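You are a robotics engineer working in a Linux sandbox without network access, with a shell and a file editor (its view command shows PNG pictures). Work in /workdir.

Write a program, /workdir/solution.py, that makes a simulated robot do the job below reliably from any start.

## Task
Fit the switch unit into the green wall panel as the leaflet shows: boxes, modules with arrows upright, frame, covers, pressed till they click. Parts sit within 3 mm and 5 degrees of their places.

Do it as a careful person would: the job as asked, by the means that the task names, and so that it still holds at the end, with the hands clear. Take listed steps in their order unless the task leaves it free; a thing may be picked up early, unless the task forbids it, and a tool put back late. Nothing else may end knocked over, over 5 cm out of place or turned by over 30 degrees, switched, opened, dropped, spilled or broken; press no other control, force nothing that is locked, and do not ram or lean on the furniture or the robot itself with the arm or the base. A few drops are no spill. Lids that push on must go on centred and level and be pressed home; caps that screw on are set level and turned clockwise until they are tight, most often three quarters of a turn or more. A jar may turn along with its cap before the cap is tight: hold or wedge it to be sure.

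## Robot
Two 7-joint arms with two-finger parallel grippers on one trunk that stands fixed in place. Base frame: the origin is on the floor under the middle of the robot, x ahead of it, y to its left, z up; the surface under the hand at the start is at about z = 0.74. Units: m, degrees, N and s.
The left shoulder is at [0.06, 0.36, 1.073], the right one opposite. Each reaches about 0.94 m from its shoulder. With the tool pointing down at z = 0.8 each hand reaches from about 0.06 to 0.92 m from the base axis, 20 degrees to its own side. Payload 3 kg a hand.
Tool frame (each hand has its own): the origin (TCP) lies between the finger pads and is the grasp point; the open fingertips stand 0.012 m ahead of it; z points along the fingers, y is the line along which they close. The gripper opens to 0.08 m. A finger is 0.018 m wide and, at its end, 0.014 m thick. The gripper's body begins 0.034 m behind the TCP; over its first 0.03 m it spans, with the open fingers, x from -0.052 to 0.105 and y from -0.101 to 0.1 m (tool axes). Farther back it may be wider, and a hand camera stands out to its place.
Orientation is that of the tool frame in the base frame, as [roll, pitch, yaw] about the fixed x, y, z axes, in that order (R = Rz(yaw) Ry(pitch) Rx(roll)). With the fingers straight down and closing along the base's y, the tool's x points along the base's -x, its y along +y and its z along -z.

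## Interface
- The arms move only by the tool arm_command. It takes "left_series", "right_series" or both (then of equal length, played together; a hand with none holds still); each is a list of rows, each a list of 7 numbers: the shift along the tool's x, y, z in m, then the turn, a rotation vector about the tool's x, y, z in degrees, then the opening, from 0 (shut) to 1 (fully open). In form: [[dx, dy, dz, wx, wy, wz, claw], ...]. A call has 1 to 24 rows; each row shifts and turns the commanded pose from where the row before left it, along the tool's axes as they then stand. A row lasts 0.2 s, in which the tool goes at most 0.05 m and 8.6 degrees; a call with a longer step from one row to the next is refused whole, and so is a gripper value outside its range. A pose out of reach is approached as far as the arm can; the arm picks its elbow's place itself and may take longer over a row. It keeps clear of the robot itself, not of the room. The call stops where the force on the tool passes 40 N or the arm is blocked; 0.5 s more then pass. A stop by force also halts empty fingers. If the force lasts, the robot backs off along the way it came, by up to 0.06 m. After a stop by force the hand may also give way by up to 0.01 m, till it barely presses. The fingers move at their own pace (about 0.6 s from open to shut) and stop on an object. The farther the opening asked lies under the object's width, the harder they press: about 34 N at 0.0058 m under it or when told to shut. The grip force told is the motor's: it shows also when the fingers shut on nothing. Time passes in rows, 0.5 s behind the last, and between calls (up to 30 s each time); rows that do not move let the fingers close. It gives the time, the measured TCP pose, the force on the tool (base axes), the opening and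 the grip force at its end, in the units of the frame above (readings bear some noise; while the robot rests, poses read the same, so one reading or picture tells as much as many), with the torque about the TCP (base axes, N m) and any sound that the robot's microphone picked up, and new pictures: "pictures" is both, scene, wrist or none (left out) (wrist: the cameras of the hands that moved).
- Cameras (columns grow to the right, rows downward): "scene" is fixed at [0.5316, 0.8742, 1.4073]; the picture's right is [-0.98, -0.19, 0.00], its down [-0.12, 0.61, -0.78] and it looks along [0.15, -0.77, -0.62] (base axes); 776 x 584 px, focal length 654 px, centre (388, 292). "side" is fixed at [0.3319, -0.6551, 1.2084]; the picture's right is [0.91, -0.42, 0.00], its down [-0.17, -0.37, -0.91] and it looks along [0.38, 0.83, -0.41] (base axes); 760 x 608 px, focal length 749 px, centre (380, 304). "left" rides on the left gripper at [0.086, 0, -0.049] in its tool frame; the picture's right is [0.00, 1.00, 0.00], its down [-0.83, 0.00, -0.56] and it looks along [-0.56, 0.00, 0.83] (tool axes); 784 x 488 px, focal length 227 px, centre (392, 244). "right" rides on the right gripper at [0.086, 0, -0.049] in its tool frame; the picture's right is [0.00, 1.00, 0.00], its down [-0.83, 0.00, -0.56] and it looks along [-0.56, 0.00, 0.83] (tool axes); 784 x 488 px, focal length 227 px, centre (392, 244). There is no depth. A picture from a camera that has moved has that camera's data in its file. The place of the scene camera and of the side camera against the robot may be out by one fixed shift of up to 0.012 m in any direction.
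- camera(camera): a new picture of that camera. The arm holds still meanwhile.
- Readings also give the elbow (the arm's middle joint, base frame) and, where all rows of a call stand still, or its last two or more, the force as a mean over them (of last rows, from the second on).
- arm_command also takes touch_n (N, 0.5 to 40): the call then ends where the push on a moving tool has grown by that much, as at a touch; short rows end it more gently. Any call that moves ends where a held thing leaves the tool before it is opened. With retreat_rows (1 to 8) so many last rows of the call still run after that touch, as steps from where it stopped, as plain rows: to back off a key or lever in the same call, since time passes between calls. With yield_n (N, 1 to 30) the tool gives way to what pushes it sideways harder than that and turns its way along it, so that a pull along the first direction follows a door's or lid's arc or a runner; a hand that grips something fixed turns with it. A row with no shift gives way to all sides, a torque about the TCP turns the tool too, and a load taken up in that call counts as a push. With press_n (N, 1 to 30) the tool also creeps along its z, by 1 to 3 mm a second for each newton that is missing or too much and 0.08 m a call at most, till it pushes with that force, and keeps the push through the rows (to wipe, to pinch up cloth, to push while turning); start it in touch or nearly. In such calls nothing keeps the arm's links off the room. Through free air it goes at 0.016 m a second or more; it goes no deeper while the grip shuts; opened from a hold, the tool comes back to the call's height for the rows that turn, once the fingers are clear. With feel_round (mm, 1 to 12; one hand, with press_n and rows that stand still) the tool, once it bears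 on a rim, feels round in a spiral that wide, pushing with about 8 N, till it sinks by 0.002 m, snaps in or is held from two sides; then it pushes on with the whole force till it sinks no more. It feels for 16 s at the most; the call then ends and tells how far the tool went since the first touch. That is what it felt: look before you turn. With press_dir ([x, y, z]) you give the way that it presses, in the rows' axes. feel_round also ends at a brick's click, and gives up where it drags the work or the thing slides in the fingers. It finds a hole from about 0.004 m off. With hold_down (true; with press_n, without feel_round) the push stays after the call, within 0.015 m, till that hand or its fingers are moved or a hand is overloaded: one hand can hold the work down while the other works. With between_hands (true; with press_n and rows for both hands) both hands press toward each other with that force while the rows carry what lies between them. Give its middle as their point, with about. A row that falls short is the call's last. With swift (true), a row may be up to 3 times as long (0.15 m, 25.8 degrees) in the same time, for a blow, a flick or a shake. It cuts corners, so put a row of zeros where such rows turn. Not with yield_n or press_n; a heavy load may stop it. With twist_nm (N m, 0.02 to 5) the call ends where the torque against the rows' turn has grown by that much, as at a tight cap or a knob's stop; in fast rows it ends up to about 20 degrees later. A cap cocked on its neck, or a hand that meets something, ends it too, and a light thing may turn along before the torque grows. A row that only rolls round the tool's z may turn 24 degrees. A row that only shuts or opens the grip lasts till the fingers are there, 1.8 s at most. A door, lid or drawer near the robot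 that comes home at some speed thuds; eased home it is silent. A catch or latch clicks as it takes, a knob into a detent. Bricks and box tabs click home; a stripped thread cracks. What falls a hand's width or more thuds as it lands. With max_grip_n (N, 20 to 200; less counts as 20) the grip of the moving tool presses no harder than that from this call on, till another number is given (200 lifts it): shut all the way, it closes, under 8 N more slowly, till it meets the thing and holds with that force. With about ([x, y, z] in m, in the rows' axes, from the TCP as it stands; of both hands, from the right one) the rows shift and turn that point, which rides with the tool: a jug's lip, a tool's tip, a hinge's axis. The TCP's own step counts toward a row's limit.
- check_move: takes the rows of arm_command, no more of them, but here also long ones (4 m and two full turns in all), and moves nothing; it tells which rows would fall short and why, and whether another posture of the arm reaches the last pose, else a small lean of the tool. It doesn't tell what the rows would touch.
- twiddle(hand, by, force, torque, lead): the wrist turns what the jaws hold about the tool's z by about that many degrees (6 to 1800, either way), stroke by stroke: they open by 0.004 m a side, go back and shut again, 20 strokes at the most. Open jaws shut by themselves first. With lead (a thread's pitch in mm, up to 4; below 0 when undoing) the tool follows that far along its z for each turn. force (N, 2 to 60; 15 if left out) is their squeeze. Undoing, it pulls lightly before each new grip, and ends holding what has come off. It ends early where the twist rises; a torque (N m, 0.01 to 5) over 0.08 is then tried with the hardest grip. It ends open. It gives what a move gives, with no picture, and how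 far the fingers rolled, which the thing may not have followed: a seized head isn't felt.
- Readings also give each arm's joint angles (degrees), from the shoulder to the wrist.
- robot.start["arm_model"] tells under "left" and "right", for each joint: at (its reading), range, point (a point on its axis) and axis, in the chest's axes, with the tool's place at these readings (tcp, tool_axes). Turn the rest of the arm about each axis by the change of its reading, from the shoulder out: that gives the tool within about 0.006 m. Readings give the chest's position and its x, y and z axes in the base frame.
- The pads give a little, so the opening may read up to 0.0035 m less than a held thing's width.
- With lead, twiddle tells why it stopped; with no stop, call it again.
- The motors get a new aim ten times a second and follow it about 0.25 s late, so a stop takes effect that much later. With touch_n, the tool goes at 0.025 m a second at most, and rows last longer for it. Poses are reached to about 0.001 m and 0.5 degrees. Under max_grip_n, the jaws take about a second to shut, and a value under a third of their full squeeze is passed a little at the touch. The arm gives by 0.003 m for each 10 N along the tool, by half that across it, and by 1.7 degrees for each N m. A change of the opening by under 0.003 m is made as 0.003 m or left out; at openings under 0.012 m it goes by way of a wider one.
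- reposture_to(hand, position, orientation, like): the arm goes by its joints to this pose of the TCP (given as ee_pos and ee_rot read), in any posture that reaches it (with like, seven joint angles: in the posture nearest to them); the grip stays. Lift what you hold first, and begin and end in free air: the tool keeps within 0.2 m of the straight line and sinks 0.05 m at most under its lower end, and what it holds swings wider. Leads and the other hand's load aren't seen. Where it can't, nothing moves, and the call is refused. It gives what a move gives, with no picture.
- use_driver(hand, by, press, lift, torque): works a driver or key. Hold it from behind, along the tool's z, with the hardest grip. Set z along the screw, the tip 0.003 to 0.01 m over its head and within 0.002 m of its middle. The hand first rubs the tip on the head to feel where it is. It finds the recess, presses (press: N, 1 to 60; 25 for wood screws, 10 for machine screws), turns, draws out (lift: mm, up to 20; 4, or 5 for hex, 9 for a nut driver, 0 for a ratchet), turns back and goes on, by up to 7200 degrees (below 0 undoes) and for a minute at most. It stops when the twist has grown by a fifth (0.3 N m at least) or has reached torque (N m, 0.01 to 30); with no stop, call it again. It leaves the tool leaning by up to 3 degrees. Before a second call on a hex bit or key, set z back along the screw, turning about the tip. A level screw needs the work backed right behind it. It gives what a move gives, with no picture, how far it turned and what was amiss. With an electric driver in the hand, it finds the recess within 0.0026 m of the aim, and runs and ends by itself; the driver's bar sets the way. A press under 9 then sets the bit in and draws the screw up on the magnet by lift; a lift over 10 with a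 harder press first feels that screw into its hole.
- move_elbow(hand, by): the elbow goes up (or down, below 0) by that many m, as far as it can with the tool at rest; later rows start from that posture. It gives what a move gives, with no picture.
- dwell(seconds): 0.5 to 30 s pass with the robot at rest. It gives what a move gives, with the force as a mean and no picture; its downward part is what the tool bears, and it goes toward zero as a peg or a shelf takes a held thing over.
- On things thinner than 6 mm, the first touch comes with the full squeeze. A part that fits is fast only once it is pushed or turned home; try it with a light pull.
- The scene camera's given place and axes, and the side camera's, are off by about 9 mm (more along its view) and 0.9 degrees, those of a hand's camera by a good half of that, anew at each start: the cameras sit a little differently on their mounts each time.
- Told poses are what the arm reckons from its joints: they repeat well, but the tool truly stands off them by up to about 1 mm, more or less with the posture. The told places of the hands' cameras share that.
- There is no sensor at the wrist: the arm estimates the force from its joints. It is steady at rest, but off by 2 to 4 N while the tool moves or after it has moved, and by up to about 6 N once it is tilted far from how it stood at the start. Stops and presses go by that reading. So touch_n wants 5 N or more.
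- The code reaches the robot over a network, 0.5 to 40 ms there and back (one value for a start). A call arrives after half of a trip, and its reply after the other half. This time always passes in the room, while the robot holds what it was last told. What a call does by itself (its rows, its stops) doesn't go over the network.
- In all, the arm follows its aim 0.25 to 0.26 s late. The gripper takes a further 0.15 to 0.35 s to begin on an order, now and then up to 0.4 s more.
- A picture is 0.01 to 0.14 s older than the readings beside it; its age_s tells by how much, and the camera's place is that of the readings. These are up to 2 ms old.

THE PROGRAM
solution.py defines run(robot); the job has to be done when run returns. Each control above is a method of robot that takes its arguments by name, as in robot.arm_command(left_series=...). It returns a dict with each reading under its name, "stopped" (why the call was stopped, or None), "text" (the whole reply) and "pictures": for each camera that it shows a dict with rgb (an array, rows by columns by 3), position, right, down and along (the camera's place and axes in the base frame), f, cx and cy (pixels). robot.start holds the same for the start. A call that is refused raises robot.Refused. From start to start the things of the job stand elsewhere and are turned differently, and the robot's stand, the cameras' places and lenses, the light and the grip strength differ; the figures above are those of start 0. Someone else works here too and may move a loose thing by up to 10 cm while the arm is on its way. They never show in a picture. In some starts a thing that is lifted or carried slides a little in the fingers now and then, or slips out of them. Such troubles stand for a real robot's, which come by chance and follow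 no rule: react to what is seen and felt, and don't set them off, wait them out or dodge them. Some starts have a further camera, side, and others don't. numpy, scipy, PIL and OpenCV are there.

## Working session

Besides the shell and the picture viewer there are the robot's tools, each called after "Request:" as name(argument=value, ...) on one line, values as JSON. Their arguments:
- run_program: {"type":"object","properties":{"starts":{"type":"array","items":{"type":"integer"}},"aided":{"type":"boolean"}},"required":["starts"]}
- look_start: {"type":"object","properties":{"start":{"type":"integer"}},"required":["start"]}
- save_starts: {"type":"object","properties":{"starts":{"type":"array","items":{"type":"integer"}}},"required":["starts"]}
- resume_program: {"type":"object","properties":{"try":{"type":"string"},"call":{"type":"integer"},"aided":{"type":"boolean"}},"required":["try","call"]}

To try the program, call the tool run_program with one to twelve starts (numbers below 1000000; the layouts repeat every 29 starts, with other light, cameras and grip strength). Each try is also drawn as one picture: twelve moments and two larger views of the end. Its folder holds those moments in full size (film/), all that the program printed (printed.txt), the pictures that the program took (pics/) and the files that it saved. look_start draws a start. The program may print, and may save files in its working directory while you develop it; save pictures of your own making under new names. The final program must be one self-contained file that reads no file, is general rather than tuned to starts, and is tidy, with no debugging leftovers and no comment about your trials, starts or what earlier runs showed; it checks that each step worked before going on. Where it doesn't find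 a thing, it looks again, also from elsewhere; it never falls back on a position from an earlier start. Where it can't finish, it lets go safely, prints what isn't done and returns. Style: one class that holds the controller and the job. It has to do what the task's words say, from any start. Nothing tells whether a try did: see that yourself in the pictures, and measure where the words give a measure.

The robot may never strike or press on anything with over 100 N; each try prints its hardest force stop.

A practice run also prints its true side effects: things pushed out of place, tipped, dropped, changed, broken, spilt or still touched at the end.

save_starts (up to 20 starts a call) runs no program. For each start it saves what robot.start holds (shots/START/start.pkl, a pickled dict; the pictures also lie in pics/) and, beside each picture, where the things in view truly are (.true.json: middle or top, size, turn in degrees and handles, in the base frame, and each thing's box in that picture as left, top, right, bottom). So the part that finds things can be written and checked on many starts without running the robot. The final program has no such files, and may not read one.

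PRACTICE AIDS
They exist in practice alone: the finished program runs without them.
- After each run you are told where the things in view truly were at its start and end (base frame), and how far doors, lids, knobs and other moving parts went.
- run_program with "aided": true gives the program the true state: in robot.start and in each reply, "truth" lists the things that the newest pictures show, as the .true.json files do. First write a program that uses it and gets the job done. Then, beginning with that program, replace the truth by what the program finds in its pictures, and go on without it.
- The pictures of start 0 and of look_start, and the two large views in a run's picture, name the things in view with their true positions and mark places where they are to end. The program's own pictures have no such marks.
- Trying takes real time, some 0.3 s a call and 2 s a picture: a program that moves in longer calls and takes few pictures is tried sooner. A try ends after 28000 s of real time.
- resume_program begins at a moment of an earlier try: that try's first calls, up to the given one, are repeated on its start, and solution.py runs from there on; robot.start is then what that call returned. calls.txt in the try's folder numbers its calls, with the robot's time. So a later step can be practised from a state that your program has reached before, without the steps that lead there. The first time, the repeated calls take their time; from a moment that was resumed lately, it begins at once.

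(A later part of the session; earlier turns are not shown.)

```bash
cd /workdir; cat > /tmp/summ.py <<'E'
import pickle,json,glob
for i in range(40):
    s=pickle.load(open(f'shots/{i}/start.pkl','rb'))
    th={}
    for f in glob.glob(f'shots/{i}/pics/*.true.json'):
        for t in json.load(open(f))['things']:
            th[(t['name'],tuple(t['centre']))]=t
    print('==',i,list(s['pictures']),s['left_ee_pos'],s['right_ee_pos'],s['chest position'], {c:(p['f'],p['rgb'].shape[:2]) for c,p in s['pictures'].items()})
    if i<12 or i in(29,30):
      for k in sorted(th):
        t=th[k]; print('   ',t['name'],t['centre'],t['size'],t['yaw'],t['tilt'],t['foot_top_z'],[x for x in t if x not in('name','centre','size','yaw','tilt','foot_top_z','box')])
E
python3 /tmp/summ.py
```

```text
== 0 ['scene', 'right', 'left', 'side'] [0.5168, 0.2321, 1.0611] [0.5725, -0.1402, 1.0573] [0.0, 0.0, 1.073] {'scene': (653.8, (584, 776)), 'right': (227.2, (488, 784)), 'left': (227.2, (488, 784)), 'side': (748.9, (608, 760))}
    black switch module [0.609, -0.202, 0.772] [0.07, 0.07, 0.04] -23.0 0 [0.752, 0.792] []
    blue dimmer module [0.822, -0.08, 0.772] [0.07, 0.07, 0.04] -157.0 0 [0.752, 0.792] []
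    green wall panel [0.65, 0.15, 0.784] [0.3, 0.12, 0.064] -90.0 0 [0.752, 0.816] []
    grey triple frame [0.8, 0.15, 0.764] [0.222, 0.08, 0.009] -90.0 0 [0.76, 0.769] []
    knob cover [0.815, -0.207, 0.764] [0.055, 0.055, 0.024] 23.0 0 [0.752, 0.776] []
    orange cavity box [0.625, 0.367, 0.775] [0.071, 0.071, 0.047] -90.0 0 [0.752, 0.799] []
    orange cavity box [0.625, 0.47, 0.775] [0.071, 0.071, 0.047] -90.0 0 [0.752, 0.799] []
    orange cavity box [0.73, 0.367, 0.775] [0.071, 0.071, 0.047] -90.0 0 [0.752, 0.799] []
    red socket module [0.586, -0.067, 0.772] [0.07, 0.07, 0.04] 38.0 0 [0.752, 0.792] []
    rocker cover [0.714, 0.467, 0.761] [0.055, 0.055, 0.018] 44.0 0 [0.752, 0.769] []
    socket cover [0.815, 0.32, 0.761] [0.055, 0.055, 0.019] -90.0 0 [0.752, 0.771] []
    switch kit board [0.71, 0.15, 0.75] [0.76, 0.28, 0.02] -90.0 0 [0.74, 0.76] []
== 1 ['scene', 'right', 'left', 'side'] [0.6273, 0.1247, 1.015] [0.4912, -0.2897, 1.0542] [0.0001, 0.0, 1.0728] {'scene': (609.5, (584, 776)), 'right': (227.2, (488, 784)), 'left': (227.2, (488, 784)), 'side': (835.2, (608, 760))}
    black switch module [0.503, -0.303, 0.772] [0.07, 0.07, 0.04] 16.0 0 [0.752, 0.792] []
    blue dimmer module [0.699, -0.21, 0.772] [0.07, 0.07, 0.04] -92.0 0 [0.752, 0.792] []
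    green wall panel [0.55, 0.0, 0.784] [0.3, 0.12, 0.064] -90.0 0 [0.752, 0.816] []
    grey triple frame [0.7, 0.0, 0.764] [0.222, 0.08, 0.009] -90.0 0 [0.76, 0.769] []
    knob cover [0.696, -0.332, 0.764] [0.055, 0.055, 0.024] -33.0 0 [0.752, 0.776] []
    orange cavity box [0.508, 0.22, 0.775] [0.071, 0.071, 0.047] -63.0 0 [0.752, 0.799] []
    orange cavity box [0.525, 0.32, 0.775] [0.071, 0.071, 0.047] -90.0 0 [0.752, 0.799] []
    orange cavity box [0.63, 0.217, 0.775] [0.071, 0.071, 0.047] -90.0 0 [0.752, 0.799] []
    red socket module [0.426, -0.199, 0.76] [0.07, 0.07, 0.04] -100.0 0 [0.74, 0.78] []
    rocker cover [0.717, 0.323, 0.761] [0.055, 0.055, 0.018] 15.0 0 [0.752, 0.769] []
    socket cover [0.739, 0.182, 0.761] [0.055, 0.055, 0.019] -57.0 0 [0.752, 0.771] []
    switch kit board [0.61, 0.0, 0.75] [0.76, 0.28, 0.02] -90.0 0 [0.74, 0.76] []
    switch unit leaflet [0.923, -0.101, 0.873] [0.42, 0.193, 0.265] -78.0 0 [0.74, 1.005] []
== 2 ['scene', 'right', 'left', 'side'] [0.6395, 0.2451, 1.0751] [0.4508, -0.2558, 1.0985] [-0.0, 0.0001, 1.0729] {'scene': (710.9, (584, 776)), 'right': (227.2, (488, 784)), 'left': (227.2, (488, 784)), 'side': (646.9, (608, 760))}
    black switch module [0.478, -0.218, 0.76] [0.07, 0.07, 0.04] -30.0 0 [0.74, 0.78] []
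    blue dimmer module [0.769, -0.233, 0.772] [0.07, 0.07, 0.04] 165.0 0 [0.752, 0.792] []
    green wall panel [0.6, 0.0, 0.784] [0.3, 0.12, 0.064] -90.0 0 [0.752, 0.816] []
    grey triple frame [0.75, 0.0, 0.764] [0.222, 0.08, 0.009] -90.0 0 [0.76, 0.769] []
    knob cover [0.718, -0.322, 0.764] [0.055, 0.055, 0.024] -180.0 0 [0.752, 0.776] []
    orange cavity box [0.575, 0.217, 0.775] [0.071, 0.071, 0.047] -90.0 0 [0.752, 0.799] []
    orange cavity box [0.575, 0.32, 0.775] [0.071, 0.071, 0.047] -90.0 0 [0.752, 0.799] []
    orange cavity box [0.68, 0.217, 0.775] [0.071, 0.071, 0.047] -90.0 0 [0.752, 0.799] []
    red socket module [0.575, -0.217, 0.772] [0.07, 0.07, 0.04] -90.0 0 [0.752, 0.792] []
    rocker cover [0.772, 0.322, 0.761] [0.055, 0.055, 0.018] -116.0 0 [0.752, 0.769] []
    socket cover [0.765, 0.17, 0.761] [0.055, 0.055, 0.019] -90.0 0 [0.752, 0.771] []
    switch kit board [0.66, 0.0, 0.75] [0.76, 0.28, 0.02] -90.0 0 [0.74, 0.76] []
== 3 ['scene', 'right', 'left', 'side'] [0.5627, 0.2023, 1.101] [0.5201, -0.3441, 1.0431] [-0.0001, 0.0, 1.073] {'scene': (578.8, (584, 776)), 'right': (227.2, (488, 784)), 'left': (227.2, (488, 784)), 'side': (770.5, (608, 760))}
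    black switch module [0.579, -0.35, 0.772] [0.07, 0.07, 0.04] 107.0 0 [0.752, 0.792] []
    blue dimmer module [0.803, -0.212, 0.772] [0.07, 0.07, 0.04] 88.0 0 [0.752, 0.792] []
    green wall panel [0.65, 0.0, 0.784] [0.3, 0.12, 0.064] -90.0 0 [0.752, 0.816] []
    grey triple frame [0.8, 0.0, 0.764] [0.222, 0.08, 0.009] -90.0 0 [0.76, 0.769] []
    knob cover [0.788, -0.317, 0.764] [0.055, 0.055, 0.024] -164.0 0 [0.752, 0.776] []
    orange cavity box [0.625, 0.217, 0.775] [0.071, 0.071, 0.047] -90.0 0 [0.752, 0.799] []
    orange cavity box [0.625, 0.32, 0.775] [0.071, 0.071, 0.047] -90.0 0 [0.752, 0.799] []
    orange cavity box [0.73, 0.217, 0.775] [0.071, 0.071, 0.047] -90.0 0 [0.752, 0.799] []
    red socket module [0.532, -0.145, 0.76] [0.07, 0.07, 0.04] 81.0 0 [0.74, 0.78] []
    rocker cover [0.718, 0.33, 0.761] [0.055, 0.055, 0.018] 88.0 0 [0.752, 0.769] []
    socket cover [0.867, 0.193, 0.757] [0.055, 0.055, 0.019] 175.0 15 [0.74, 0.774] []
    switch kit board [0.71, 0.0, 0.75] [0.76, 0.28, 0.02] -90.0 0 [0.74, 0.76] []
== 4 ['scene', 'right', 'left', 'side'] [0.5303, 0.1433, 1.0228] [0.6302, -0.2957, 1.0349] [-0.0001, 0.0002, 1.0731] {'scene': (690.5, (584, 776)), 'right': (227.2, (488, 784)), 'left': (227.2, (488, 784)), 'side': (779.0, (608, 760))}
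    black switch module [0.57, -0.338, 0.772] [0.07, 0.07, 0.04] 22.0 0 [0.752, 0.792] []
    blue dimmer module [0.732, -0.177, 0.772] [0.07, 0.07, 0.04] -10.0 0 [0.752, 0.792] []
    green wall panel [0.6, 0.0, 0.784] [0.3, 0.12, 0.064] -90.0 0 [0.752, 0.816] []
    grey triple frame [0.75, 0.0, 0.764] [0.222, 0.08, 0.009] -90.0 0 [0.76, 0.769] []
    knob cover [0.76, -0.333, 0.764] [0.055, 0.055, 0.024] 43.0 0 [0.752, 0.776] []
    orange cavity box [0.575, 0.217, 0.775] [0.071, 0.071, 0.047] -90.0 0 [0.752, 0.799] []
    orange cavity box [0.617, 0.314, 0.775] [0.071, 0.071, 0.047] 6.0 0 [0.752, 0.799] []
    orange cavity box [0.68, 0.217, 0.775] [0.071, 0.071, 0.047] -90.0 0 [0.752, 0.799] []
    red socket module [0.481, -0.214, 0.76] [0.07, 0.07, 0.04] -99.0 0 [0.74, 0.78] []
    rocker cover [0.812, 0.262, 0.758] [0.055, 0.055, 0.018] -115.0 15 [0.74, 0.776] []
    socket cover [0.765, 0.17, 0.761] [0.055, 0.055, 0.019] -90.0 0 [0.752, 0.771] []
    switch kit board [0.66, 0.0, 0.75] [0.76, 0.28, 0.02] -90.0 0 [0.74, 0.76] []
== 5 ['scene', 'right', 'left', 'side'] [0.6128, 0.1059, 1.0272] [0.4626, -0.2843, 1.0724] [0.0001, -0.0002, 1.073] {'scene': (613.4, (584, 776)), 'right': (227.2, (488, 784)), 'left': (227.2, (488, 784)), 'side': (793.1, (608, 760))}
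    black switch module [0.529, -0.393, 0.772] [0.07, 0.07, 0.04] -60.0 0 [0.752, 0.792] []
    blue dimmer module [0.702, -0.231, 0.772] [0.07, 0.07, 0.04] -149.0 0 [0.752, 0.792] []
    green wall panel [0.55, -0.05, 0.784] [0.3, 0.12, 0.064] -90.0 0 [0.752, 0.816] []
    grey triple frame [0.7, -0.05, 0.764] [0.222, 0.08, 0.009] -90.0 0 [0.76, 0.769] []
    knob cover [0.684, -0.403, 0.764] [0.055, 0.055, 0.024] -50.0 0 [0.752, 0.776] []
    orange cavity box [0.525, 0.167, 0.775] [0.071, 0.071, 0.047] -90.0 0 [0.752, 0.799] []
    orange cavity box [0.615, 0.271, 0.775] [0.071, 0.071, 0.047] -180.0 0 [0.752, 0.799] []
    orange cavity box [0.63, 0.167, 0.775] [0.071, 0.071, 0.047] -90.0 0 [0.752, 0.799] []
    red socket module [0.427, -0.145, 0.76] [0.07, 0.07, 0.04] 140.0 0 [0.74, 0.78] []
    rocker cover [0.705, 0.269, 0.761] [0.055, 0.055, 0.018] -110.0 0 [0.752, 0.769] []
    socket cover [0.767, 0.168, 0.757] [0.055, 0.055, 0.019] 1.0 16 [0.74, 0.774] []
    switch kit board [0.61, -0.05, 0.75] [0.76, 0.28, 0.02] -90.0 0 [0.74, 0.76] []
    switch unit leaflet [0.871, -0.18, 0.873] [0.42, 0.193, 0.265] -88.0 0 [0.74, 1.005] []
== 6 ['scene', 'right', 'left', 'side'] [0.4862, 0.3849, 1.0797] [0.4073, -0.0498, 1.054] [0.0002, -0.0002, 1.0731] {'scene': (802.3, (584, 776)), 'right': (227.2, (488, 784)), 'left': (227.2, (488, 784)), 'side': (723.7, (608, 760))}
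    black switch module [0.527, -0.121, 0.76] [0.07, 0.07, 0.04] 50.0 0 [0.74, 0.78] []
    blue dimmer module [0.767, -0.01, 0.772] [0.07, 0.07, 0.04] 180.0 0 [0.752, 0.792] []
    green wall panel [0.65, 0.15, 0.784] [0.3, 0.12, 0.064] -90.0 0 [0.752, 0.816] []
    grey triple frame [0.8, 0.15, 0.764] [0.222, 0.08, 0.009] -90.0 0 [0.76, 0.769] []
    knob cover [0.637, -0.183, 0.764] [0.055, 0.055, 0.024] -147.0 0 [0.752, 0.776] []
    orange cavity box [0.621, 0.4, 0.775] [0.071, 0.071, 0.047] 29.0 0 [0.752, 0.799] []
    orange cavity box [0.73, 0.367, 0.775] [0.071, 0.071, 0.047] -90.0 0 [0.752, 0.799] []
    orange cavity box [0.834, 0.417, 0.775] [0.071, 0.071, 0.047] 93.0 0 [0.752, 0.799] []
    red socket module [0.532, 0.216, 0.76] [0.07, 0.07, 0.04] 72.0 0 [0.74, 0.78] []
    rocker cover [0.73, 0.465, 0.761] [0.055, 0.055, 0.018] -90.0 0 [0.752, 0.769] []
    socket cover [0.863, 0.312, 0.758] [0.055, 0.055, 0.019] 170.0 16 [0.74, 0.776] []
== 7 ['scene', 'right', 'left', 'side'] [0.5251, 0.161, 1.0467] [0.5061, -0.1821, 1.0924] [-0.0, -0.0, 1.0729] {'scene': (686.0, (584, 776)), 'right': (227.2, (488, 784)), 'left': (227.2, (488, 784)), 'side': (775.8, (608, 760))}
    black switch module [0.541, -0.289, 0.76] [0.07, 0.07, 0.04] -5.0 0 [0.74, 0.78] []
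    blue dimmer module [0.769, -0.179, 0.772] [0.07, 0.07, 0.04] 128.0 0 [0.752, 0.792] []
    green wall panel [0.65, 0.05, 0.784] [0.3, 0.12, 0.064] -90.0 0 [0.752, 0.816] []
    grey triple frame [0.8, 0.05, 0.764] [0.222, 0.08, 0.009] -90.0 0 [0.76, 0.769] []
    knob cover [0.749, -0.297, 0.764] [0.055, 0.055, 0.024] 44.0 0 [0.752, 0.776] []
    orange cavity box [0.625, 0.267, 0.775] [0.071, 0.071, 0.047] -90.0 0 [0.752, 0.799] []
    orange cavity box [0.625, 0.37, 0.775] [0.071, 0.071, 0.047] -90.0 0 [0.752, 0.799] []
    orange cavity box [0.73, 0.267, 0.775] [0.071, 0.071, 0.047] -90.0 0 [0.752, 0.799] []
    red socket module [0.527, -0.083, 0.76] [0.07, 0.07, 0.04] 118.0 0 [0.74, 0.78] []
    rocker cover [0.793, 0.368, 0.761] [0.055, 0.055, 0.018] -180.0 0 [0.752, 0.769] []
    socket cover [0.844, 0.222, 0.761] [0.055, 0.055, 0.019] 119.0 0 [0.752, 0.771] []
    switch kit board [0.71, 0.05, 0.75] [0.76, 0.28, 0.02] -90.0 0 [0.74, 0.76] []
== 8 ['scene', 'right', 'left', 'side'] [0.6076, 0.2366, 1.0311] [0.4841, -0.3089, 1.0285] [-0.0002, 0.0, 1.0728] {'scene': (668.7, (584, 776)), 'right': (227.2, (488, 784)), 'left': (227.2, (488, 784)), 'side': (756.4, (608, 760))}
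    black switch module [0.496, -0.356, 0.766] [0.07, 0.07, 0.04] 11.0 17 [0.735, 0.797] []
    blue dimmer module [0.735, -0.188, 0.772] [0.07, 0.07, 0.04] 111.0 0 [0.752, 0.792] []
    green wall panel [0.6, 0.0, 0.784] [0.3, 0.12, 0.064] -90.0 0 [0.752, 0.816] []
    grey triple frame [0.75, 0.0, 0.764] [0.222, 0.08, 0.009] -90.0 0 [0.76, 0.769] []
    knob cover [0.698, -0.341, 0.764] [0.055, 0.055, 0.024] -143.0 0 [0.752, 0.776] []
    orange cavity box [0.552, 0.327, 0.775] [0.071, 0.071, 0.047] -22.0 0 [0.752, 0.799] []
    orange cavity box [0.672, 0.313, 0.775] [0.071, 0.071, 0.047] 30.0 0 [0.752, 0.799] []
    orange cavity box [0.68, 0.217, 0.775] [0.071, 0.071, 0.047] -90.0 0 [0.752, 0.799] []
    red socket module [0.524, -0.214, 0.772] [0.07, 0.07, 0.04] 57.0 0 [0.752, 0.792] []
    rocker cover [0.78, 0.313, 0.761] [0.055, 0.055, 0.018] -136.0 0 [0.752, 0.769] []
    socket cover [0.765, 0.17, 0.761] [0.055, 0.055, 0.019] -90.0 0 [0.752, 0.771] []
    switch kit board [0.66, 0.0, 0.75] [0.76, 0.28, 0.02] -90.0 0 [0.74, 0.76] []
== 9 ['scene', 'right', 'left', 'side'] [0.5507, 0.2634, 1.0948] [0.5581, -0.299, 1.0985] [0.0001, -0.0001, 1.073] {'scene': (576.2, (584, 776)), 'right': (227.2, (488, 784)), 'left': (227.2, (488, 784)), 'side': (788.7, (608, 760))}
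    black switch module [0.625, -0.27, 0.772] [0.07, 0.07, 0.04] -90.0 0 [0.752, 0.792] []
    blue dimmer module [0.758, -0.176, 0.772] [0.07, 0.07, 0.04] 1.0 0 [0.752, 0.792] []
    green wall panel [0.65, 0.05, 0.784] [0.3, 0.12, 0.064] -90.0 0 [0.752, 0.816] []
    grey triple frame [0.8, 0.05, 0.764] [0.222, 0.08, 0.009] -90.0 0 [0.76, 0.769] []
    knob cover [0.817, -0.289, 0.764] [0.055, 0.055, 0.024] 142.0 0 [0.752, 0.776] []
    orange cavity box [0.625, 0.267, 0.775] [0.071, 0.071, 0.047] -90.0 0 [0.752, 0.799] []
    orange cavity box [0.625, 0.37, 0.775] [0.071, 0.071, 0.047] -90.0 0 [0.752, 0.799] []
    orange cavity box [0.73, 0.267, 0.775] [0.071, 0.071, 0.047] -90.0 0 [0.752, 0.799] []
    red socket module [0.535, -0.204, 0.76] [0.07, 0.07, 0.04] -88.0 0 [0.74, 0.78] []
    rocker cover [0.765, 0.381, 0.761] [0.055, 0.055, 0.018] 175.0 0 [0.752, 0.769] []
    socket cover [0.836, 0.254, 0.761] [0.055, 0.055, 0.019] 178.0 0 [0.752, 0.771] []
    switch kit board [0.71, 0.05, 0.75] [0.76, 0.28, 0.02] -90.0 0 [0.74, 0.76] []
== 10 ['scene', 'right', 'left', 'side'] [0.4882, 0.263, 1.0835] [0.6387, -0.1292, 1.0478] [0.0, 0.0001, 1.0732] {'scene': (659.2, (584, 776)), 'right': (227.2, (488, 784)), 'left': (227.2, (488, 784)), 'side': (671.3, (608, 760))}
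    black switch module [0.487, -0.079, 0.76] [0.07, 0.07, 0.04] 29.0 0 [0.74, 0.78] []
    blue dimmer module [0.79, -0.036, 0.772] [0.07, 0.07, 0.04] 161.0 0 [0.752, 0.792] []
    green wall panel [0.6, 0.15, 0.784] [0.3, 0.12, 0.064] -90.0 0 [0.752, 0.816] []
    grey triple frame [0.75, 0.15, 0.764] [0.222, 0.08, 0.009] -90.0 0 [0.76, 0.769] []
    knob cover [0.636, -0.165, 0.764] [0.055, 0.055, 0.024] -179.0 0 [0.752, 0.776] []
    orange cavity box [0.575, 0.367, 0.775] [0.071, 0.071, 0.047] -90.0 0 [0.752, 0.799] []
    orange cavity box [0.649, 0.47, 0.775] [0.071, 0.071, 0.047] -126.0 0 [0.752, 0.799] []
    orange cavity box [0.68, 0.367, 0.775] [0.071, 0.071, 0.047] -90.0 0 [0.752, 0.799] []
    red socket module [0.476, -0.18, 0.76] [0.07, 0.07, 0.04] -83.0 0 [0.74, 0.78] []
    rocker cover [0.742, 0.453, 0.761] [0.055, 0.055, 0.018] 180.0 0 [0.752, 0.769] []
    socket cover [0.765, 0.32, 0.761] [0.055, 0.055, 0.019] -90.0 0 [0.752, 0.771] []
    switch kit board [0.66, 0.15, 0.75] [0.76, 0.28, 0.02] -90.0 0 [0.74, 0.76] []
== 11 ['scene', 'right', 'left', 'side'] [0.5907, 0.267, 1.0963] [0.5706, -0.1811, 1.1157] [-0.0001, -0.0, 1.0728] {'scene': (553.0, (584, 776)), 'right': (227.2, (488, 784)), 'left': (227.2, (488, 784)), 'side': (696.8, (608, 760))}
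    black switch module [0.616, -0.238, 0.772] [0.07, 0.07, 0.04] 99.0 0 [0.752, 0.792] []
    blue dimmer module [0.76, -0.083, 0.772] [0.07, 0.07, 0.04] 1.0 0 [0.752, 0.792] []
    green wall panel [0.65, 0.1, 0.784] [0.3, 0.12, 0.064] -90.0 0 [0.752, 0.816] []
    grey triple frame [0.8, 0.1, 0.764] [0.222, 0.08, 0.009] -90.0 0 [0.76, 0.769] []
    knob cover [0.808, -0.25, 0.764] [0.055, 0.055, 0.024] 149.0 0 [0.752, 0.776] []
    orange cavity box [0.625, 0.317, 0.775] [0.071, 0.071, 0.047] -90.0 0 [0.752, 0.799] []
    orange cavity box [0.69, 0.42, 0.775] [0.071, 0.071, 0.047] -91.0 0 [0.752, 0.799] []
    orange cavity box [0.73, 0.317, 0.775] [0.071, 0.071, 0.047] -90.0 0 [0.752, 0.799] []
    red socket module [0.546, -0.114, 0.766] [0.07, 0.07, 0.04] -81.0 17 [0.735, 0.796] []
    rocker cover [0.874, 0.377, 0.756] [0.055, 0.055, 0.018] -29.0 12 [0.74, 0.772] []
    socket cover [0.815, 0.27, 0.761] [0.055, 0.055, 0.019] -90.0 0 [0.752, 0.771] []
    switch kit board [0.71, 0.1, 0.75] [0.76, 0.28, 0.02] -90.0 0 [0.74, 0.76] []
== 12 ['scene', 'right', 'left', 'side'] [0.5705, 0.2529, 1.0789] [0.6721, -0.152, 1.0683] [0.0, -0.0, 1.073] {'scene': (802.3, (584, 776)), 'right': (227.2, (488, 784)), 'left': (227.2, (488, 784)), 'side': (773.2, (608, 760))}
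== 13 ['scene', 'right', 'left', 'side'] [0.5538, 0.1928, 1.021] [0.5332, -0.3008, 1.0448] [-0.0001, -0.0001, 1.0731] {'scene': (802.3, (584, 776)), 'right': (227.2, (488, 784)), 'left': (227.2, (488, 784)), 'side': (774.2, (608, 760))}
== 14 ['scene', 'right', 'left', 'side'] [0.5381, 0.2987, 1.0807] [0.522, -0.0998, 1.0294] [0.0002, 0.0001, 1.0729] {'scene': (547.2, (584, 776)), 'right': (227.2, (488, 784)), 'left': (227.2, (488, 784)), 'side': (741.1, (608, 760))}
== 15 ['scene', 'right', 'left', 'side'] [0.5104, 0.1453, 1.0605] [0.5711, -0.3883, 1.0645] [0.0001, -0.0001, 1.0729] {'scene': (666.5, (584, 776)), 'right': (227.2, (488, 784)), 'left': (227.2, (488, 784)), 'side': (696.4, (608, 760))}
== 16 ['scene', 'right', 'left', 'side'] [0.4849, 0.3281, 1.0883] [0.5486, -0.1982, 1.0643] [0.0, 0.0001, 1.0729] {'scene': (640.4, (584, 776)), 'right': (227.2, (488, 784)), 'left': (227.2, (488, 784)), 'side': (640.2, (608, 760))}
== 17 ['scene', 'right', 'left', 'side'] [0.5178, 0.1845, 1.0694] [0.5499, -0.2546, 1.0559] [0.0001, 0.0001, 1.0729] {'scene': (636.3, (584, 776)), 'right': (227.2, (488, 784)), 'left': (227.2, (488, 784)), 'side': (717.6, (608, 760))}
== 18 ['scene', 'right', 'left', 'side'] [0.5117, 0.1011, 1.0572] [0.5435, -0.3197, 1.0662] [0.0002, -0.0, 1.0731] {'scene': (661.3, (584, 776)), 'right': (227.2, (488, 784)), 'left': (227.2, (488, 784)), 'side': (774.4, (608, 760))}
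== 19 ['scene', 'right', 'left', 'side'] [0.5212, 0.2042, 1.02] [0.5252, -0.1694, 1.0467] [-0.0, 0.0001, 1.073] {'scene': (802.3, (584, 776)), 'right': (227.2, (488, 784)), 'left': (227.2, (488, 784)), 'side': (687.7, (608, 760))}
== 20 ['scene', 'right', 'left', 'side'] [0.4466, 0.2627, 1.0942] [0.6382, -0.2632, 1.0412] [0.0, 0.0001, 1.0729] {'scene': (684.4, (584, 776)), 'right': (227.2, (488, 784)), 'left': (227.2, (488, 784)), 'side': (766.9, (608, 760))}
== 21 ['scene', 'right', 'left', 'side'] [0.6041, 0.1608, 1.046] [0.4862, -0.2296, 1.0542] [0.0002, 0.0001, 1.073] {'scene': (802.3, (584, 776)), 'right': (227.2, (488, 784)), 'left': (227.2, (488, 784)), 'side': (645.7, (608, 760))}
== 22 ['scene', 'right', 'left', 'side'] [0.4984, 0.2234, 1.0704] [0.4785, -0.2045, 1.0363] [-0.0, 0.0001, 1.0728] {'scene': (622.1, (584, 776)), 'right': (227.2, (488, 784)), 'left': (227.2, (488, 784)), 'side': (737.7, (608, 760))}
== 23 ['scene', 'right', 'left', 'side'] [0.5957, 0.2066, 1.1175] [0.5718, -0.3143, 1.0507] [-0.0001, -0.0, 1.0732] {'scene': (666.0, (584, 776)), 'right': (227.2, (488, 784)), 'left': (227.2, (488, 784)), 'side': (756.8, (608, 760))}
== 24 ['scene', 'right', 'left', 'side'] [0.4903, 0.2735, 1.0508] [0.6008, -0.1801, 1.0952] [0.0, 0.0001, 1.073] {'scene': (802.3, (584, 776)), 'right': (227.2, (488, 784)), 'left': (227.2, (488, 784)), 'side': (730.8, (608, 760))}
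== 25 ['scene', 'right', 'left', 'side'] [0.5714, 0.3314, 1.0811] [0.6024, -0.1844, 1.0607] [-0.0, -0.0001, 1.0731] {'scene': (716.9, (584, 776)), 'right': (227.2, (488, 784)), 'left': (227.2, (488, 784)), 'side': (679.8, (608, 760))}
== 26 ['scene', 'right', 'left', 'side'] [0.4864, 0.1727, 1.0867] [0.4845, -0.2141, 1.0251] [-0.0001, -0.0002, 1.0729] {'scene': (735.8, (584, 776)), 'right': (227.2, (488, 784)), 'left': (227.2, (488, 784)), 'side': (659.7, (608, 760))}
== 27 ['scene', 'right', 'left', 'side'] [0.596, 0.2467, 1.0512] [0.5075, -0.1804, 1.1173] [-0.0, 0.0001, 1.073] {'scene': (802.3, (584, 776)), 'right': (227.2, (488, 784)), 'left': (227.2, (488, 784)), 'side': (835.2, (608, 760))}
== 28 ['scene', 'right', 'left', 'side'] [0.6112, 0.2144, 1.1102] [0.527, -0.2587, 1.0307] [-0.0, 0.0001, 1.0729] {'scene': (802.3, (584, 776)), 'right': (227.2, (488, 784)), 'left': (227.2, (488, 784)), 'side': (773.6, (608, 760))}
== 29 ['scene', 'right', 'left', 'side'] [0.4534, 0.2714, 1.1069] [0.5352, -0.168, 1.0255] [0.0001, 0.0001, 1.0731] {'scene': (802.3, (584, 776)), 'right': (227.2, (488, 784)), 'left': (227.2, (488, 784)), 'side': (762.8, (608, 760))}
    black switch module [0.609, -0.202, 0.772] [0.07, 0.07, 0.04] -23.0 0 [0.752, 0.792] []
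    blue dimmer module [0.822, -0.08, 0.772] [0.07, 0.07, 0.04] -157.0 0 [0.752, 0.792] []
    green wall panel [0.65, 0.15, 0.784] [0.3, 0.12, 0.064] -90.0 0 [0.752, 0.816] []
    grey triple frame [0.8, 0.15, 0.764] [0.222, 0.08, 0.009] -90.0 0 [0.76, 0.769] []
    knob cover [0.815, -0.207, 0.764] [0.055, 0.055, 0.024] 23.0 0 [0.752, 0.776] []
    orange cavity box [0.625, 0.367, 0.775] [0.071, 0.071, 0.047] -90.0 0 [0.752, 0.799] []
    orange cavity box [0.625, 0.47, 0.775] [0.071, 0.071, 0.047] -90.0 0 [0.752, 0.799] []
    orange cavity box [0.73, 0.367, 0.775] [0.071, 0.071, 0.047] -90.0 0 [0.752, 0.799] []
    red socket module [0.586, -0.067, 0.772] [0.07, 0.07, 0.04] 38.0 0 [0.752, 0.792] []
    rocker cover [0.714, 0.467, 0.761] [0.055, 0.055, 0.018] 44.0 0 [0.752, 0.769] []
    socket cover [0.815, 0.32, 0.761] [0.055, 0.055, 0.019] -90.0 0 [0.752, 0.771] []
== 30 ['scene', 'right', 'left', 'side'] [0.5945, 0.2233, 1.0748] [0.5979, -0.326, 1.0539] [0.0001, -0.0, 1.073] {'scene': (570.2, (584, 776)), 'right': (227.2, (488, 784)), 'left': (227.2, (488, 784)), 'side': (762.7, (608, 760))}
    black switch module [0.503, -0.303, 0.772] [0.07, 0.07, 0.04] 16.0 0 [0.752, 0.792] []
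    blue dimmer module [0.699, -0.21, 0.772] [0.07, 0.07, 0.04] -92.0 0 [0.752, 0.792] []
    green wall panel [0.55, 0.0, 0.784] [0.3, 0.12, 0.064] -90.0 0 [0.752, 0.816] []
    grey triple frame [0.7, 0.0, 0.764] [0.222, 0.08, 0.009] -90.0 0 [0.76, 0.769] []
    knob cover [0.696, -0.332, 0.764] [0.055, 0.055, 0.024] -33.0 0 [0.752, 0.776] []
    orange cavity box [0.508, 0.22, 0.775] [0.071, 0.071, 0.047] -63.0 0 [0.752, 0.799] []
    orange cavity box [0.525, 0.32, 0.775] [0.071, 0.071, 0.047] -90.0 0 [0.752, 0.799] []
    orange cavity box [0.63, 0.217, 0.775] [0.071, 0.071, 0.047] -90.0 0 [0.752, 0.799] []
    red socket module [0.426, -0.199, 0.76] [0.07, 0.07, 0.04] -100.0 0 [0.74, 0.78] []
    rocker cover [0.717, 0.323, 0.761] [0.055, 0.055, 0.018] 15.0 0 [0.752, 0.769] []
    socket cover [0.739, 0.182, 0.761] [0.055, 0.055, 0.019] -57.0 0 [0.752, 0.771] []
    switch kit board [0.61, 0.0, 0.75] [0.76, 0.28, 0.02] -90.0 0 [0.74, 0.76] []
== 31 ['scene', 'right', 'left', 'side'] [0.5568, 0.1391, 1.0784] [0.5649, -0.316, 1.0567] [-0.0001, -0.0001, 1.0729] {'scene': (723.4, (584, 776)), 'right': (227.2, (488, 784)), 'left': (227.2, (488, 784)), 'side': (835.2, (608, 760))}
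== 32 ['scene', 'right', 'left', 'side'] [0.6556, 0.1693, 1.0716] [0.4982, -0.3054, 1.0507] [-0.0001, -0.0001, 1.0732] {'scene': (725.9, (584, 776)), 'right': (227.2, (488, 784)), 'left': (227.2, (488, 784)), 'side': (835.2, (608, 760))}
== 33 ['scene', 'right', 'left', 'side'] [0.5933, 0.2187, 1.0477] [0.4742, -0.2502, 1.0146] [0.0, -0.0001, 1.0729] {'scene': (565.8, (584, 776)), 'right': (227.2, (488, 784)), 'left': (227.2, (488, 784)), 'side': (804.2, (608, 760))}
== 34 ['scene', 'right', 'left', 'side'] [0.4802, 0.0672, 1.0446] [0.5497, -0.3071, 1.0261] [-0.0001, -0.0002, 1.0729] {'scene': (654.0, (584, 776)), 'right': (227.2, (488, 784)), 'left': (227.2, (488, 784)), 'side': (775.2, (608, 760))}
== 35 ['scene', 'right', 'left', 'side'] [0.4107, 0.3391, 1.118] [0.5652, -0.1209, 1.0409] [-0.0, 0.0001, 1.073] {'scene': (693.7, (584, 776)), 'right': (227.2, (488, 784)), 'left': (227.2, (488, 784)), 'side': (835.2, (608, 760))}
== 36 ['scene', 'right', 'left', 'side'] [0.5075, 0.1483, 1.0791] [0.5124, -0.1934, 1.026] [-0.0002, -0.0001, 1.0729] {'scene': (683.0, (584, 776)), 'right': (227.2, (488, 784)), 'left': (227.2, (488, 784)), 'side': (806.6, (608, 760))}
== 37 ['scene', 'right', 'left', 'side'] [0.6026, 0.1414, 1.1036] [0.4855, -0.2668, 1.0829] [0.0002, -0.0001, 1.0732] {'scene': (670.8, (584, 776)), 'right': (227.2, (488, 784)), 'left': (227.2, (488, 784)), 'side': (835.2, (608, 760))}
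== 38 ['scene', 'right', 'left', 'side'] [0.4907, 0.1892, 1.0952] [0.6397, -0.2762, 1.0632] [0.0002, -0.0, 1.073] {'scene': (644.6, (584, 776)), 'right': (227.2, (488, 784)), 'left': (227.2, (488, 784)), 'side': (795.7, (608, 760))}
== 39 ['scene', 'right', 'left', 'side'] [0.4764, 0.2198, 1.0601] [0.6455, -0.2144, 1.0318] [0.0001, 0.0002, 1.0729] {'scene': (660.7, (584, 776)), 'right': (227.2, (488, 784)), 'left': (227.2, (488, 784)), 'side': (736.5, (608, 760))}
```

```bash
cd /workdir; mkdir -p dev view; cat > /tmp/summ2.py <<'E'
import pickle,json,glob
import numpy as np, cv2
for i in range(29):
    th={}
    for f in glob.glob(f'shots/{i}/pics/*.true.json'):
        for t in json.load(open(f))['things']:
            th[(t['name'],tuple(t['centre']))]=t
    if i>=12:
      print('==',i)
      print('   ', '; '.join(f"{t['name'].split()[0][:4]}{t['name'].split()[-1][:3]} {t['centre'][0]},{t['centre'][1]},{t['foot_top_z'][0]} y{t['yaw']:.0f} t{t['tilt']}" for k,t in sorted(th.items())))
ims=[]
for i in range(12):
    s=pickle.load(open(f'shots/{i}/start.pkl','rb'))
    ims.append(cv2.resize(s['pictures']['scene']['rgb'],(582,438)))
cv2.imwrite('view/a.png',np.vstack([np.hstack(ims[i*3:i*3+3]) for i in range(4)])[...,::-1])
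s=pickle.load(open(f'shots/0/start.pkl','rb'))
cv2.imwrite('view/b.png',cv2.resize(s['pictures']['side']['rgb'][80:580,200:700],None,fx=3,fy=3,interpolation=cv2.INTER_CUBIC)[...,::-1])
E
python3 /tmp/summ2.py
```

```text
== 12
    blacmod 0.552,-0.191,0.752 y-52 t0; bluemod 0.64,-0.081,0.752 y-161 t0; greepan 0.6,0.15,0.752 y-90 t0; greyfra 0.75,0.15,0.76 y-90 t0; knobcov 0.752,-0.209,0.752 y-179 t0; oranbox 0.575,0.367,0.752 y-90 t0; oranbox 0.679,0.475,0.752 y36 t0; oranbox 0.68,0.367,0.752 y-90 t0; redmod 0.506,-0.08,0.729 y-33 t25; rockcov 0.791,0.466,0.752 y-10 t0; sockcov 0.765,0.32,0.752 y-90 t0; switboa 0.66,0.15,0.74 y-90 t0
== 13
    blacmod 0.528,-0.343,0.752 y-109 t0; bluemod 0.75,-0.238,0.752 y176 t0; greepan 0.6,0.0,0.752 y-90 t0; greyfra 0.75,0.0,0.76 y-90 t0; knobcov 0.664,-0.359,0.752 y127 t0; oranbox 0.559,0.323,0.752 y164 t0; oranbox 0.575,0.217,0.752 y-90 t0; oranbox 0.68,0.217,0.752 y-90 t0; redmod 0.487,-0.209,0.74 y1 t0; rockcov 0.697,0.326,0.752 y-40 t0; sockcov 0.765,0.17,0.752 y-90 t0; switboa 0.66,0.0,0.74 y-90 t0
== 14
    blacmod 0.505,-0.185,0.735 y-2 t23; bluemod 0.748,-0.059,0.752 y-14 t0; greepan 0.6,0.15,0.752 y-90 t0; greyfra 0.75,0.15,0.76 y-90 t0; knobcov 0.773,-0.2,0.752 y-33 t0; oranbox 0.56,0.371,0.752 y-86 t0; oranbox 0.575,0.47,0.752 y-90 t0; oranbox 0.68,0.367,0.752 y-90 t0; redmod 0.575,-0.067,0.752 y-90 t0; rockcov 0.781,0.45,0.752 y63 t0; sockcov 0.766,0.356,0.752 y-73 t0; switboa 0.66,0.15,0.74 y-90 t0
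== 15
    blacmod 0.556,-0.339,0.73 y28 t24; bluemod 0.802,-0.206,0.752 y-150 t0; greepan 0.65,0.0,0.752 y-90 t0; greyfra 0.8,0.0,0.76 y-90 t0; knobcov 0.783,-0.344,0.752 y-164 t0; oranbox 0.625,0.217,0.752 y-90 t0; oranbox 0.625,0.32,0.752 y-90 t0; oranbox 0.73,0.217,0.752 y-90 t0; redmod 0.536,-0.232,0.74 y91 t0; rockcov 0.73,0.315,0.752 y-90 t0; sockcov 0.848,0.212,0.752 y-42 t0; switboa 0.71,0.0,0.74 y-90 t0
== 16
    blacmod 0.546,-0.189,0.734 y-165 t17; bluemod 0.763,-0.081,0.752 y56 t0; greepan 0.65,0.15,0.752 y-90 t0; greyfra 0.8,0.15,0.76 y-90 t0; knobcov 0.769,-0.186,0.752 y164 t0; oranbox 0.639,0.445,0.752 y-94 t0; oranbox 0.712,0.354,0.752 y-4 t0; oranbox 0.83,0.442,0.752 y171 t0; redmod 0.625,-0.067,0.752 y-90 t0; rockcov 0.73,0.465,0.752 y-90 t0; sockcov 0.862,0.332,0.74 y3 t18; switboa 0.71,0.15,0.74 y-90 t0
== 17
    blacmod 0.525,-0.27,0.752 y-90 t0; bluemod 0.718,-0.127,0.752 y159 t0; greepan 0.55,0.05,0.752 y-90 t0; greyfra 0.7,0.05,0.76 y-90 t0; knobcov 0.627,-0.31,0.752 y39 t0; oranbox 0.525,0.267,0.752 y-90 t0; oranbox 0.586,0.369,0.752 y-105 t0; oranbox 0.63,0.267,0.752 y-90 t0; redmod 0.43,-0.213,0.74 y172 t0; rockcov 0.784,0.312,0.74 y131 t10; sockcov 0.715,0.22,0.752 y-90 t0; switboa 0.61,0.05,0.74 y-90 t0
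== 18
    blacmod 0.563,-0.341,0.752 y156 t0; bluemod 0.812,-0.225,0.731 y105 t27; greepan 0.6,0.0,0.752 y-90 t0; greyfra 0.75,0.0,0.76 y-90 t0; knobcov 0.705,-0.324,0.752 y87 t0; oranbox 0.575,0.217,0.752 y-90 t0; oranbox 0.575,0.32,0.752 y-90 t0; oranbox 0.68,0.217,0.752 y-90 t0; redmod 0.541,-0.207,0.752 y163 t0; rockcov 0.74,0.305,0.752 y141 t0; sockcov 0.795,0.218,0.752 y16 t0; switboa 0.66,0.0,0.74 y-90 t0
== 19
    blacmod 0.486,-0.209,0.752 y-167 t0; bluemod 0.689,-0.104,0.752 y142 t0; greepan 0.55,0.1,0.752 y-90 t0; greyfra 0.7,0.1,0.76 y-90 t0; knobcov 0.724,-0.237,0.752 y11 t0; oranbox 0.525,0.317,0.752 y-90 t0; oranbox 0.525,0.42,0.752 y-90 t0; oranbox 0.63,0.317,0.752 y-90 t0; redmod 0.525,-0.117,0.752 y-90 t0; rockcov 0.753,0.358,0.74 y-140 t18; sockcov 0.715,0.27,0.752 y-90 t0; switboa 0.61,0.1,0.74 y-90 t0
== 20
    blacmod 0.555,-0.249,0.752 y-58 t0; bluemod 0.724,-0.081,0.752 y148 t0; greepan 0.6,0.1,0.752 y-90 t0; greyfra 0.75,0.1,0.76 y-90 t0; knobcov 0.764,-0.225,0.752 y16 t0; oranbox 0.575,0.317,0.752 y-90 t0; oranbox 0.68,0.317,0.752 y-90 t0; oranbox 0.692,0.419,0.752 y-172 t0; redmod 0.496,-0.132,0.735 y7 t17; rockcov 0.809,0.398,0.74 y3 t20; sockcov 0.786,0.281,0.752 y118 t0; switboa 0.66,0.1,0.74 y-90 t0
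== 21
    blacmod 0.583,-0.168,0.74 y-74 t0; bluemod 0.831,-0.175,0.752 y36 t0; greepan 0.7,0.0,0.752 y-90 t0; greyfra 0.85,0.0,0.76 y-90 t0; knobcov 0.697,-0.221,0.752 y114 t0; oranbox 0.675,0.217,0.752 y-90 t0; oranbox 0.675,0.32,0.752 y-90 t0; oranbox 0.78,0.217,0.752 y-90 t0; redmod 0.604,-0.341,0.733 y99 t22; rockcov 0.825,0.326,0.752 y41 t0; sockcov 0.858,0.219,0.752 y87 t0; switboa 0.76,0.0,0.74 y-90 t0
== 22
    blacmod 0.529,-0.093,0.74 y90 t0; bluemod 0.814,-0.128,0.752 y-144 t0; greepan 0.65,0.05,0.752 y-90 t0; greyfra 0.8,0.05,0.76 y-90 t0; knobcov 0.709,-0.273,0.752 y77 t0; oranbox 0.602,0.258,0.752 y81 t0; oranbox 0.638,0.356,0.752 y-106 t0; oranbox 0.73,0.267,0.752 y-90 t0; redmod 0.625,-0.167,0.752 y-90 t0; rockcov 0.774,0.367,0.752 y52 t0; sockcov 0.831,0.263,0.752 y144 t0; switboa 0.71,0.05,0.74 y-90 t0
== 23
    blacmod 0.439,-0.291,0.74 y112 t0; bluemod 0.736,-0.17,0.752 y-65 t0; greepan 0.55,0.05,0.752 y-90 t0; greyfra 0.7,0.05,0.76 y-90 t0; knobcov 0.687,-0.278,0.752 y-131 t0; oranbox 0.525,0.267,0.752 y-90 t0; oranbox 0.525,0.37,0.752 y-90 t0; oranbox 0.63,0.267,0.752 y-90 t0; redmod 0.428,-0.116,0.74 y164 t0; rockcov 0.74,0.322,0.752 y-16 t0; sockcov 0.715,0.22,0.752 y-90 t0; switboa 0.61,0.05,0.74 y-90 t0
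== 24
    blacmod 0.431,-0.23,0.74 y-140 t0; bluemod 0.694,-0.072,0.752 y16 t0; greepan 0.55,0.1,0.752 y-90 t0; greyfra 0.7,0.1,0.76 y-90 t0; knobcov 0.663,-0.22,0.752 y145 t0; oranbox 0.525,0.317,0.752 y-90 t0; oranbox 0.525,0.42,0.752 y-90 t0; oranbox 0.659,0.301,0.752 y0 t0; redmod 0.525,-0.117,0.752 y-90 t0; rockcov 0.745,0.415,0.752 y89 t0; sockcov 0.762,0.27,0.74 y105 t16; switboa 0.61,0.1,0.74 y-90 t0
== 25
    blacmod 0.62,-0.185,0.752 y-156 t0; bluemod 0.825,-0.086,0.752 y86 t0; greepan 0.65,0.15,0.752 y-90 t0; greyfra 0.8,0.15,0.76 y-90 t0; knobcov 0.716,-0.212,0.752 y60 t0; oranbox 0.625,0.367,0.752 y-90 t0; oranbox 0.73,0.367,0.752 y-90 t0; oranbox 0.741,0.467,0.752 y-3 t0; redmod 0.541,-0.045,0.74 y177 t0; rockcov 0.866,0.448,0.74 y100 t15; sockcov 0.831,0.321,0.752 y127 t0; switboa 0.71,0.15,0.74 y-90 t0
== 26
    blacmod 0.477,-0.278,0.74 y-95 t0; bluemod 0.73,-0.161,0.752 y2 t0; greepan 0.6,0.05,0.752 y-90 t0; greyfra 0.75,0.05,0.76 y-90 t0; knobcov 0.762,-0.285,0.752 y41 t0; oranbox 0.575,0.267,0.752 y-90 t0; oranbox 0.575,0.37,0.752 y-90 t0; oranbox 0.68,0.267,0.752 y-90 t0; redmod 0.527,-0.175,0.752 y-98 t0; rockcov 0.774,0.352,0.752 y162 t0; sockcov 0.778,0.259,0.752 y-160 t0; switboa 0.66,0.05,0.74 y-90 t0
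== 27
    blacmod 0.555,-0.284,0.73 y137 t23; bluemod 0.747,-0.167,0.752 y-120 t0; greepan 0.65,0.05,0.752 y-90 t0; greyfra 0.8,0.05,0.76 y-90 t0; knobcov 0.802,-0.287,0.752 y23 t0; oranbox 0.603,0.319,0.752 y-76 t0; oranbox 0.73,0.267,0.752 y-90 t0; oranbox 0.847,0.363,0.752 y-84 t0; redmod 0.557,-0.166,0.732 y-81 t27; rockcov 0.753,0.37,0.752 y-170 t0; sockcov 0.857,0.237,0.74 y-136 t16; switboa 0.71,0.05,0.74 y-90 t0
== 28
    blacmod 0.575,-0.32,0.752 y-90 t0; bluemod 0.68,-0.217,0.752 y-90 t0; greepan 0.6,0.0,0.752 y-90 t0; greyfra 0.75,0.0,0.76 y-90 t0; knobcov 0.676,-0.364,0.752 y16 t0; oranbox 0.575,0.217,0.752 y-90 t0; oranbox 0.68,0.217,0.752 y-90 t0; oranbox 0.779,0.291,0.752 y29 t0; redmod 0.482,-0.302,0.74 y12 t0; rockcov 0.619,0.309,0.752 y-1 t0; sockcov 0.806,0.19,0.74 y30 t17; switboa 0.66,0.0,0.74 y-90 t0
```

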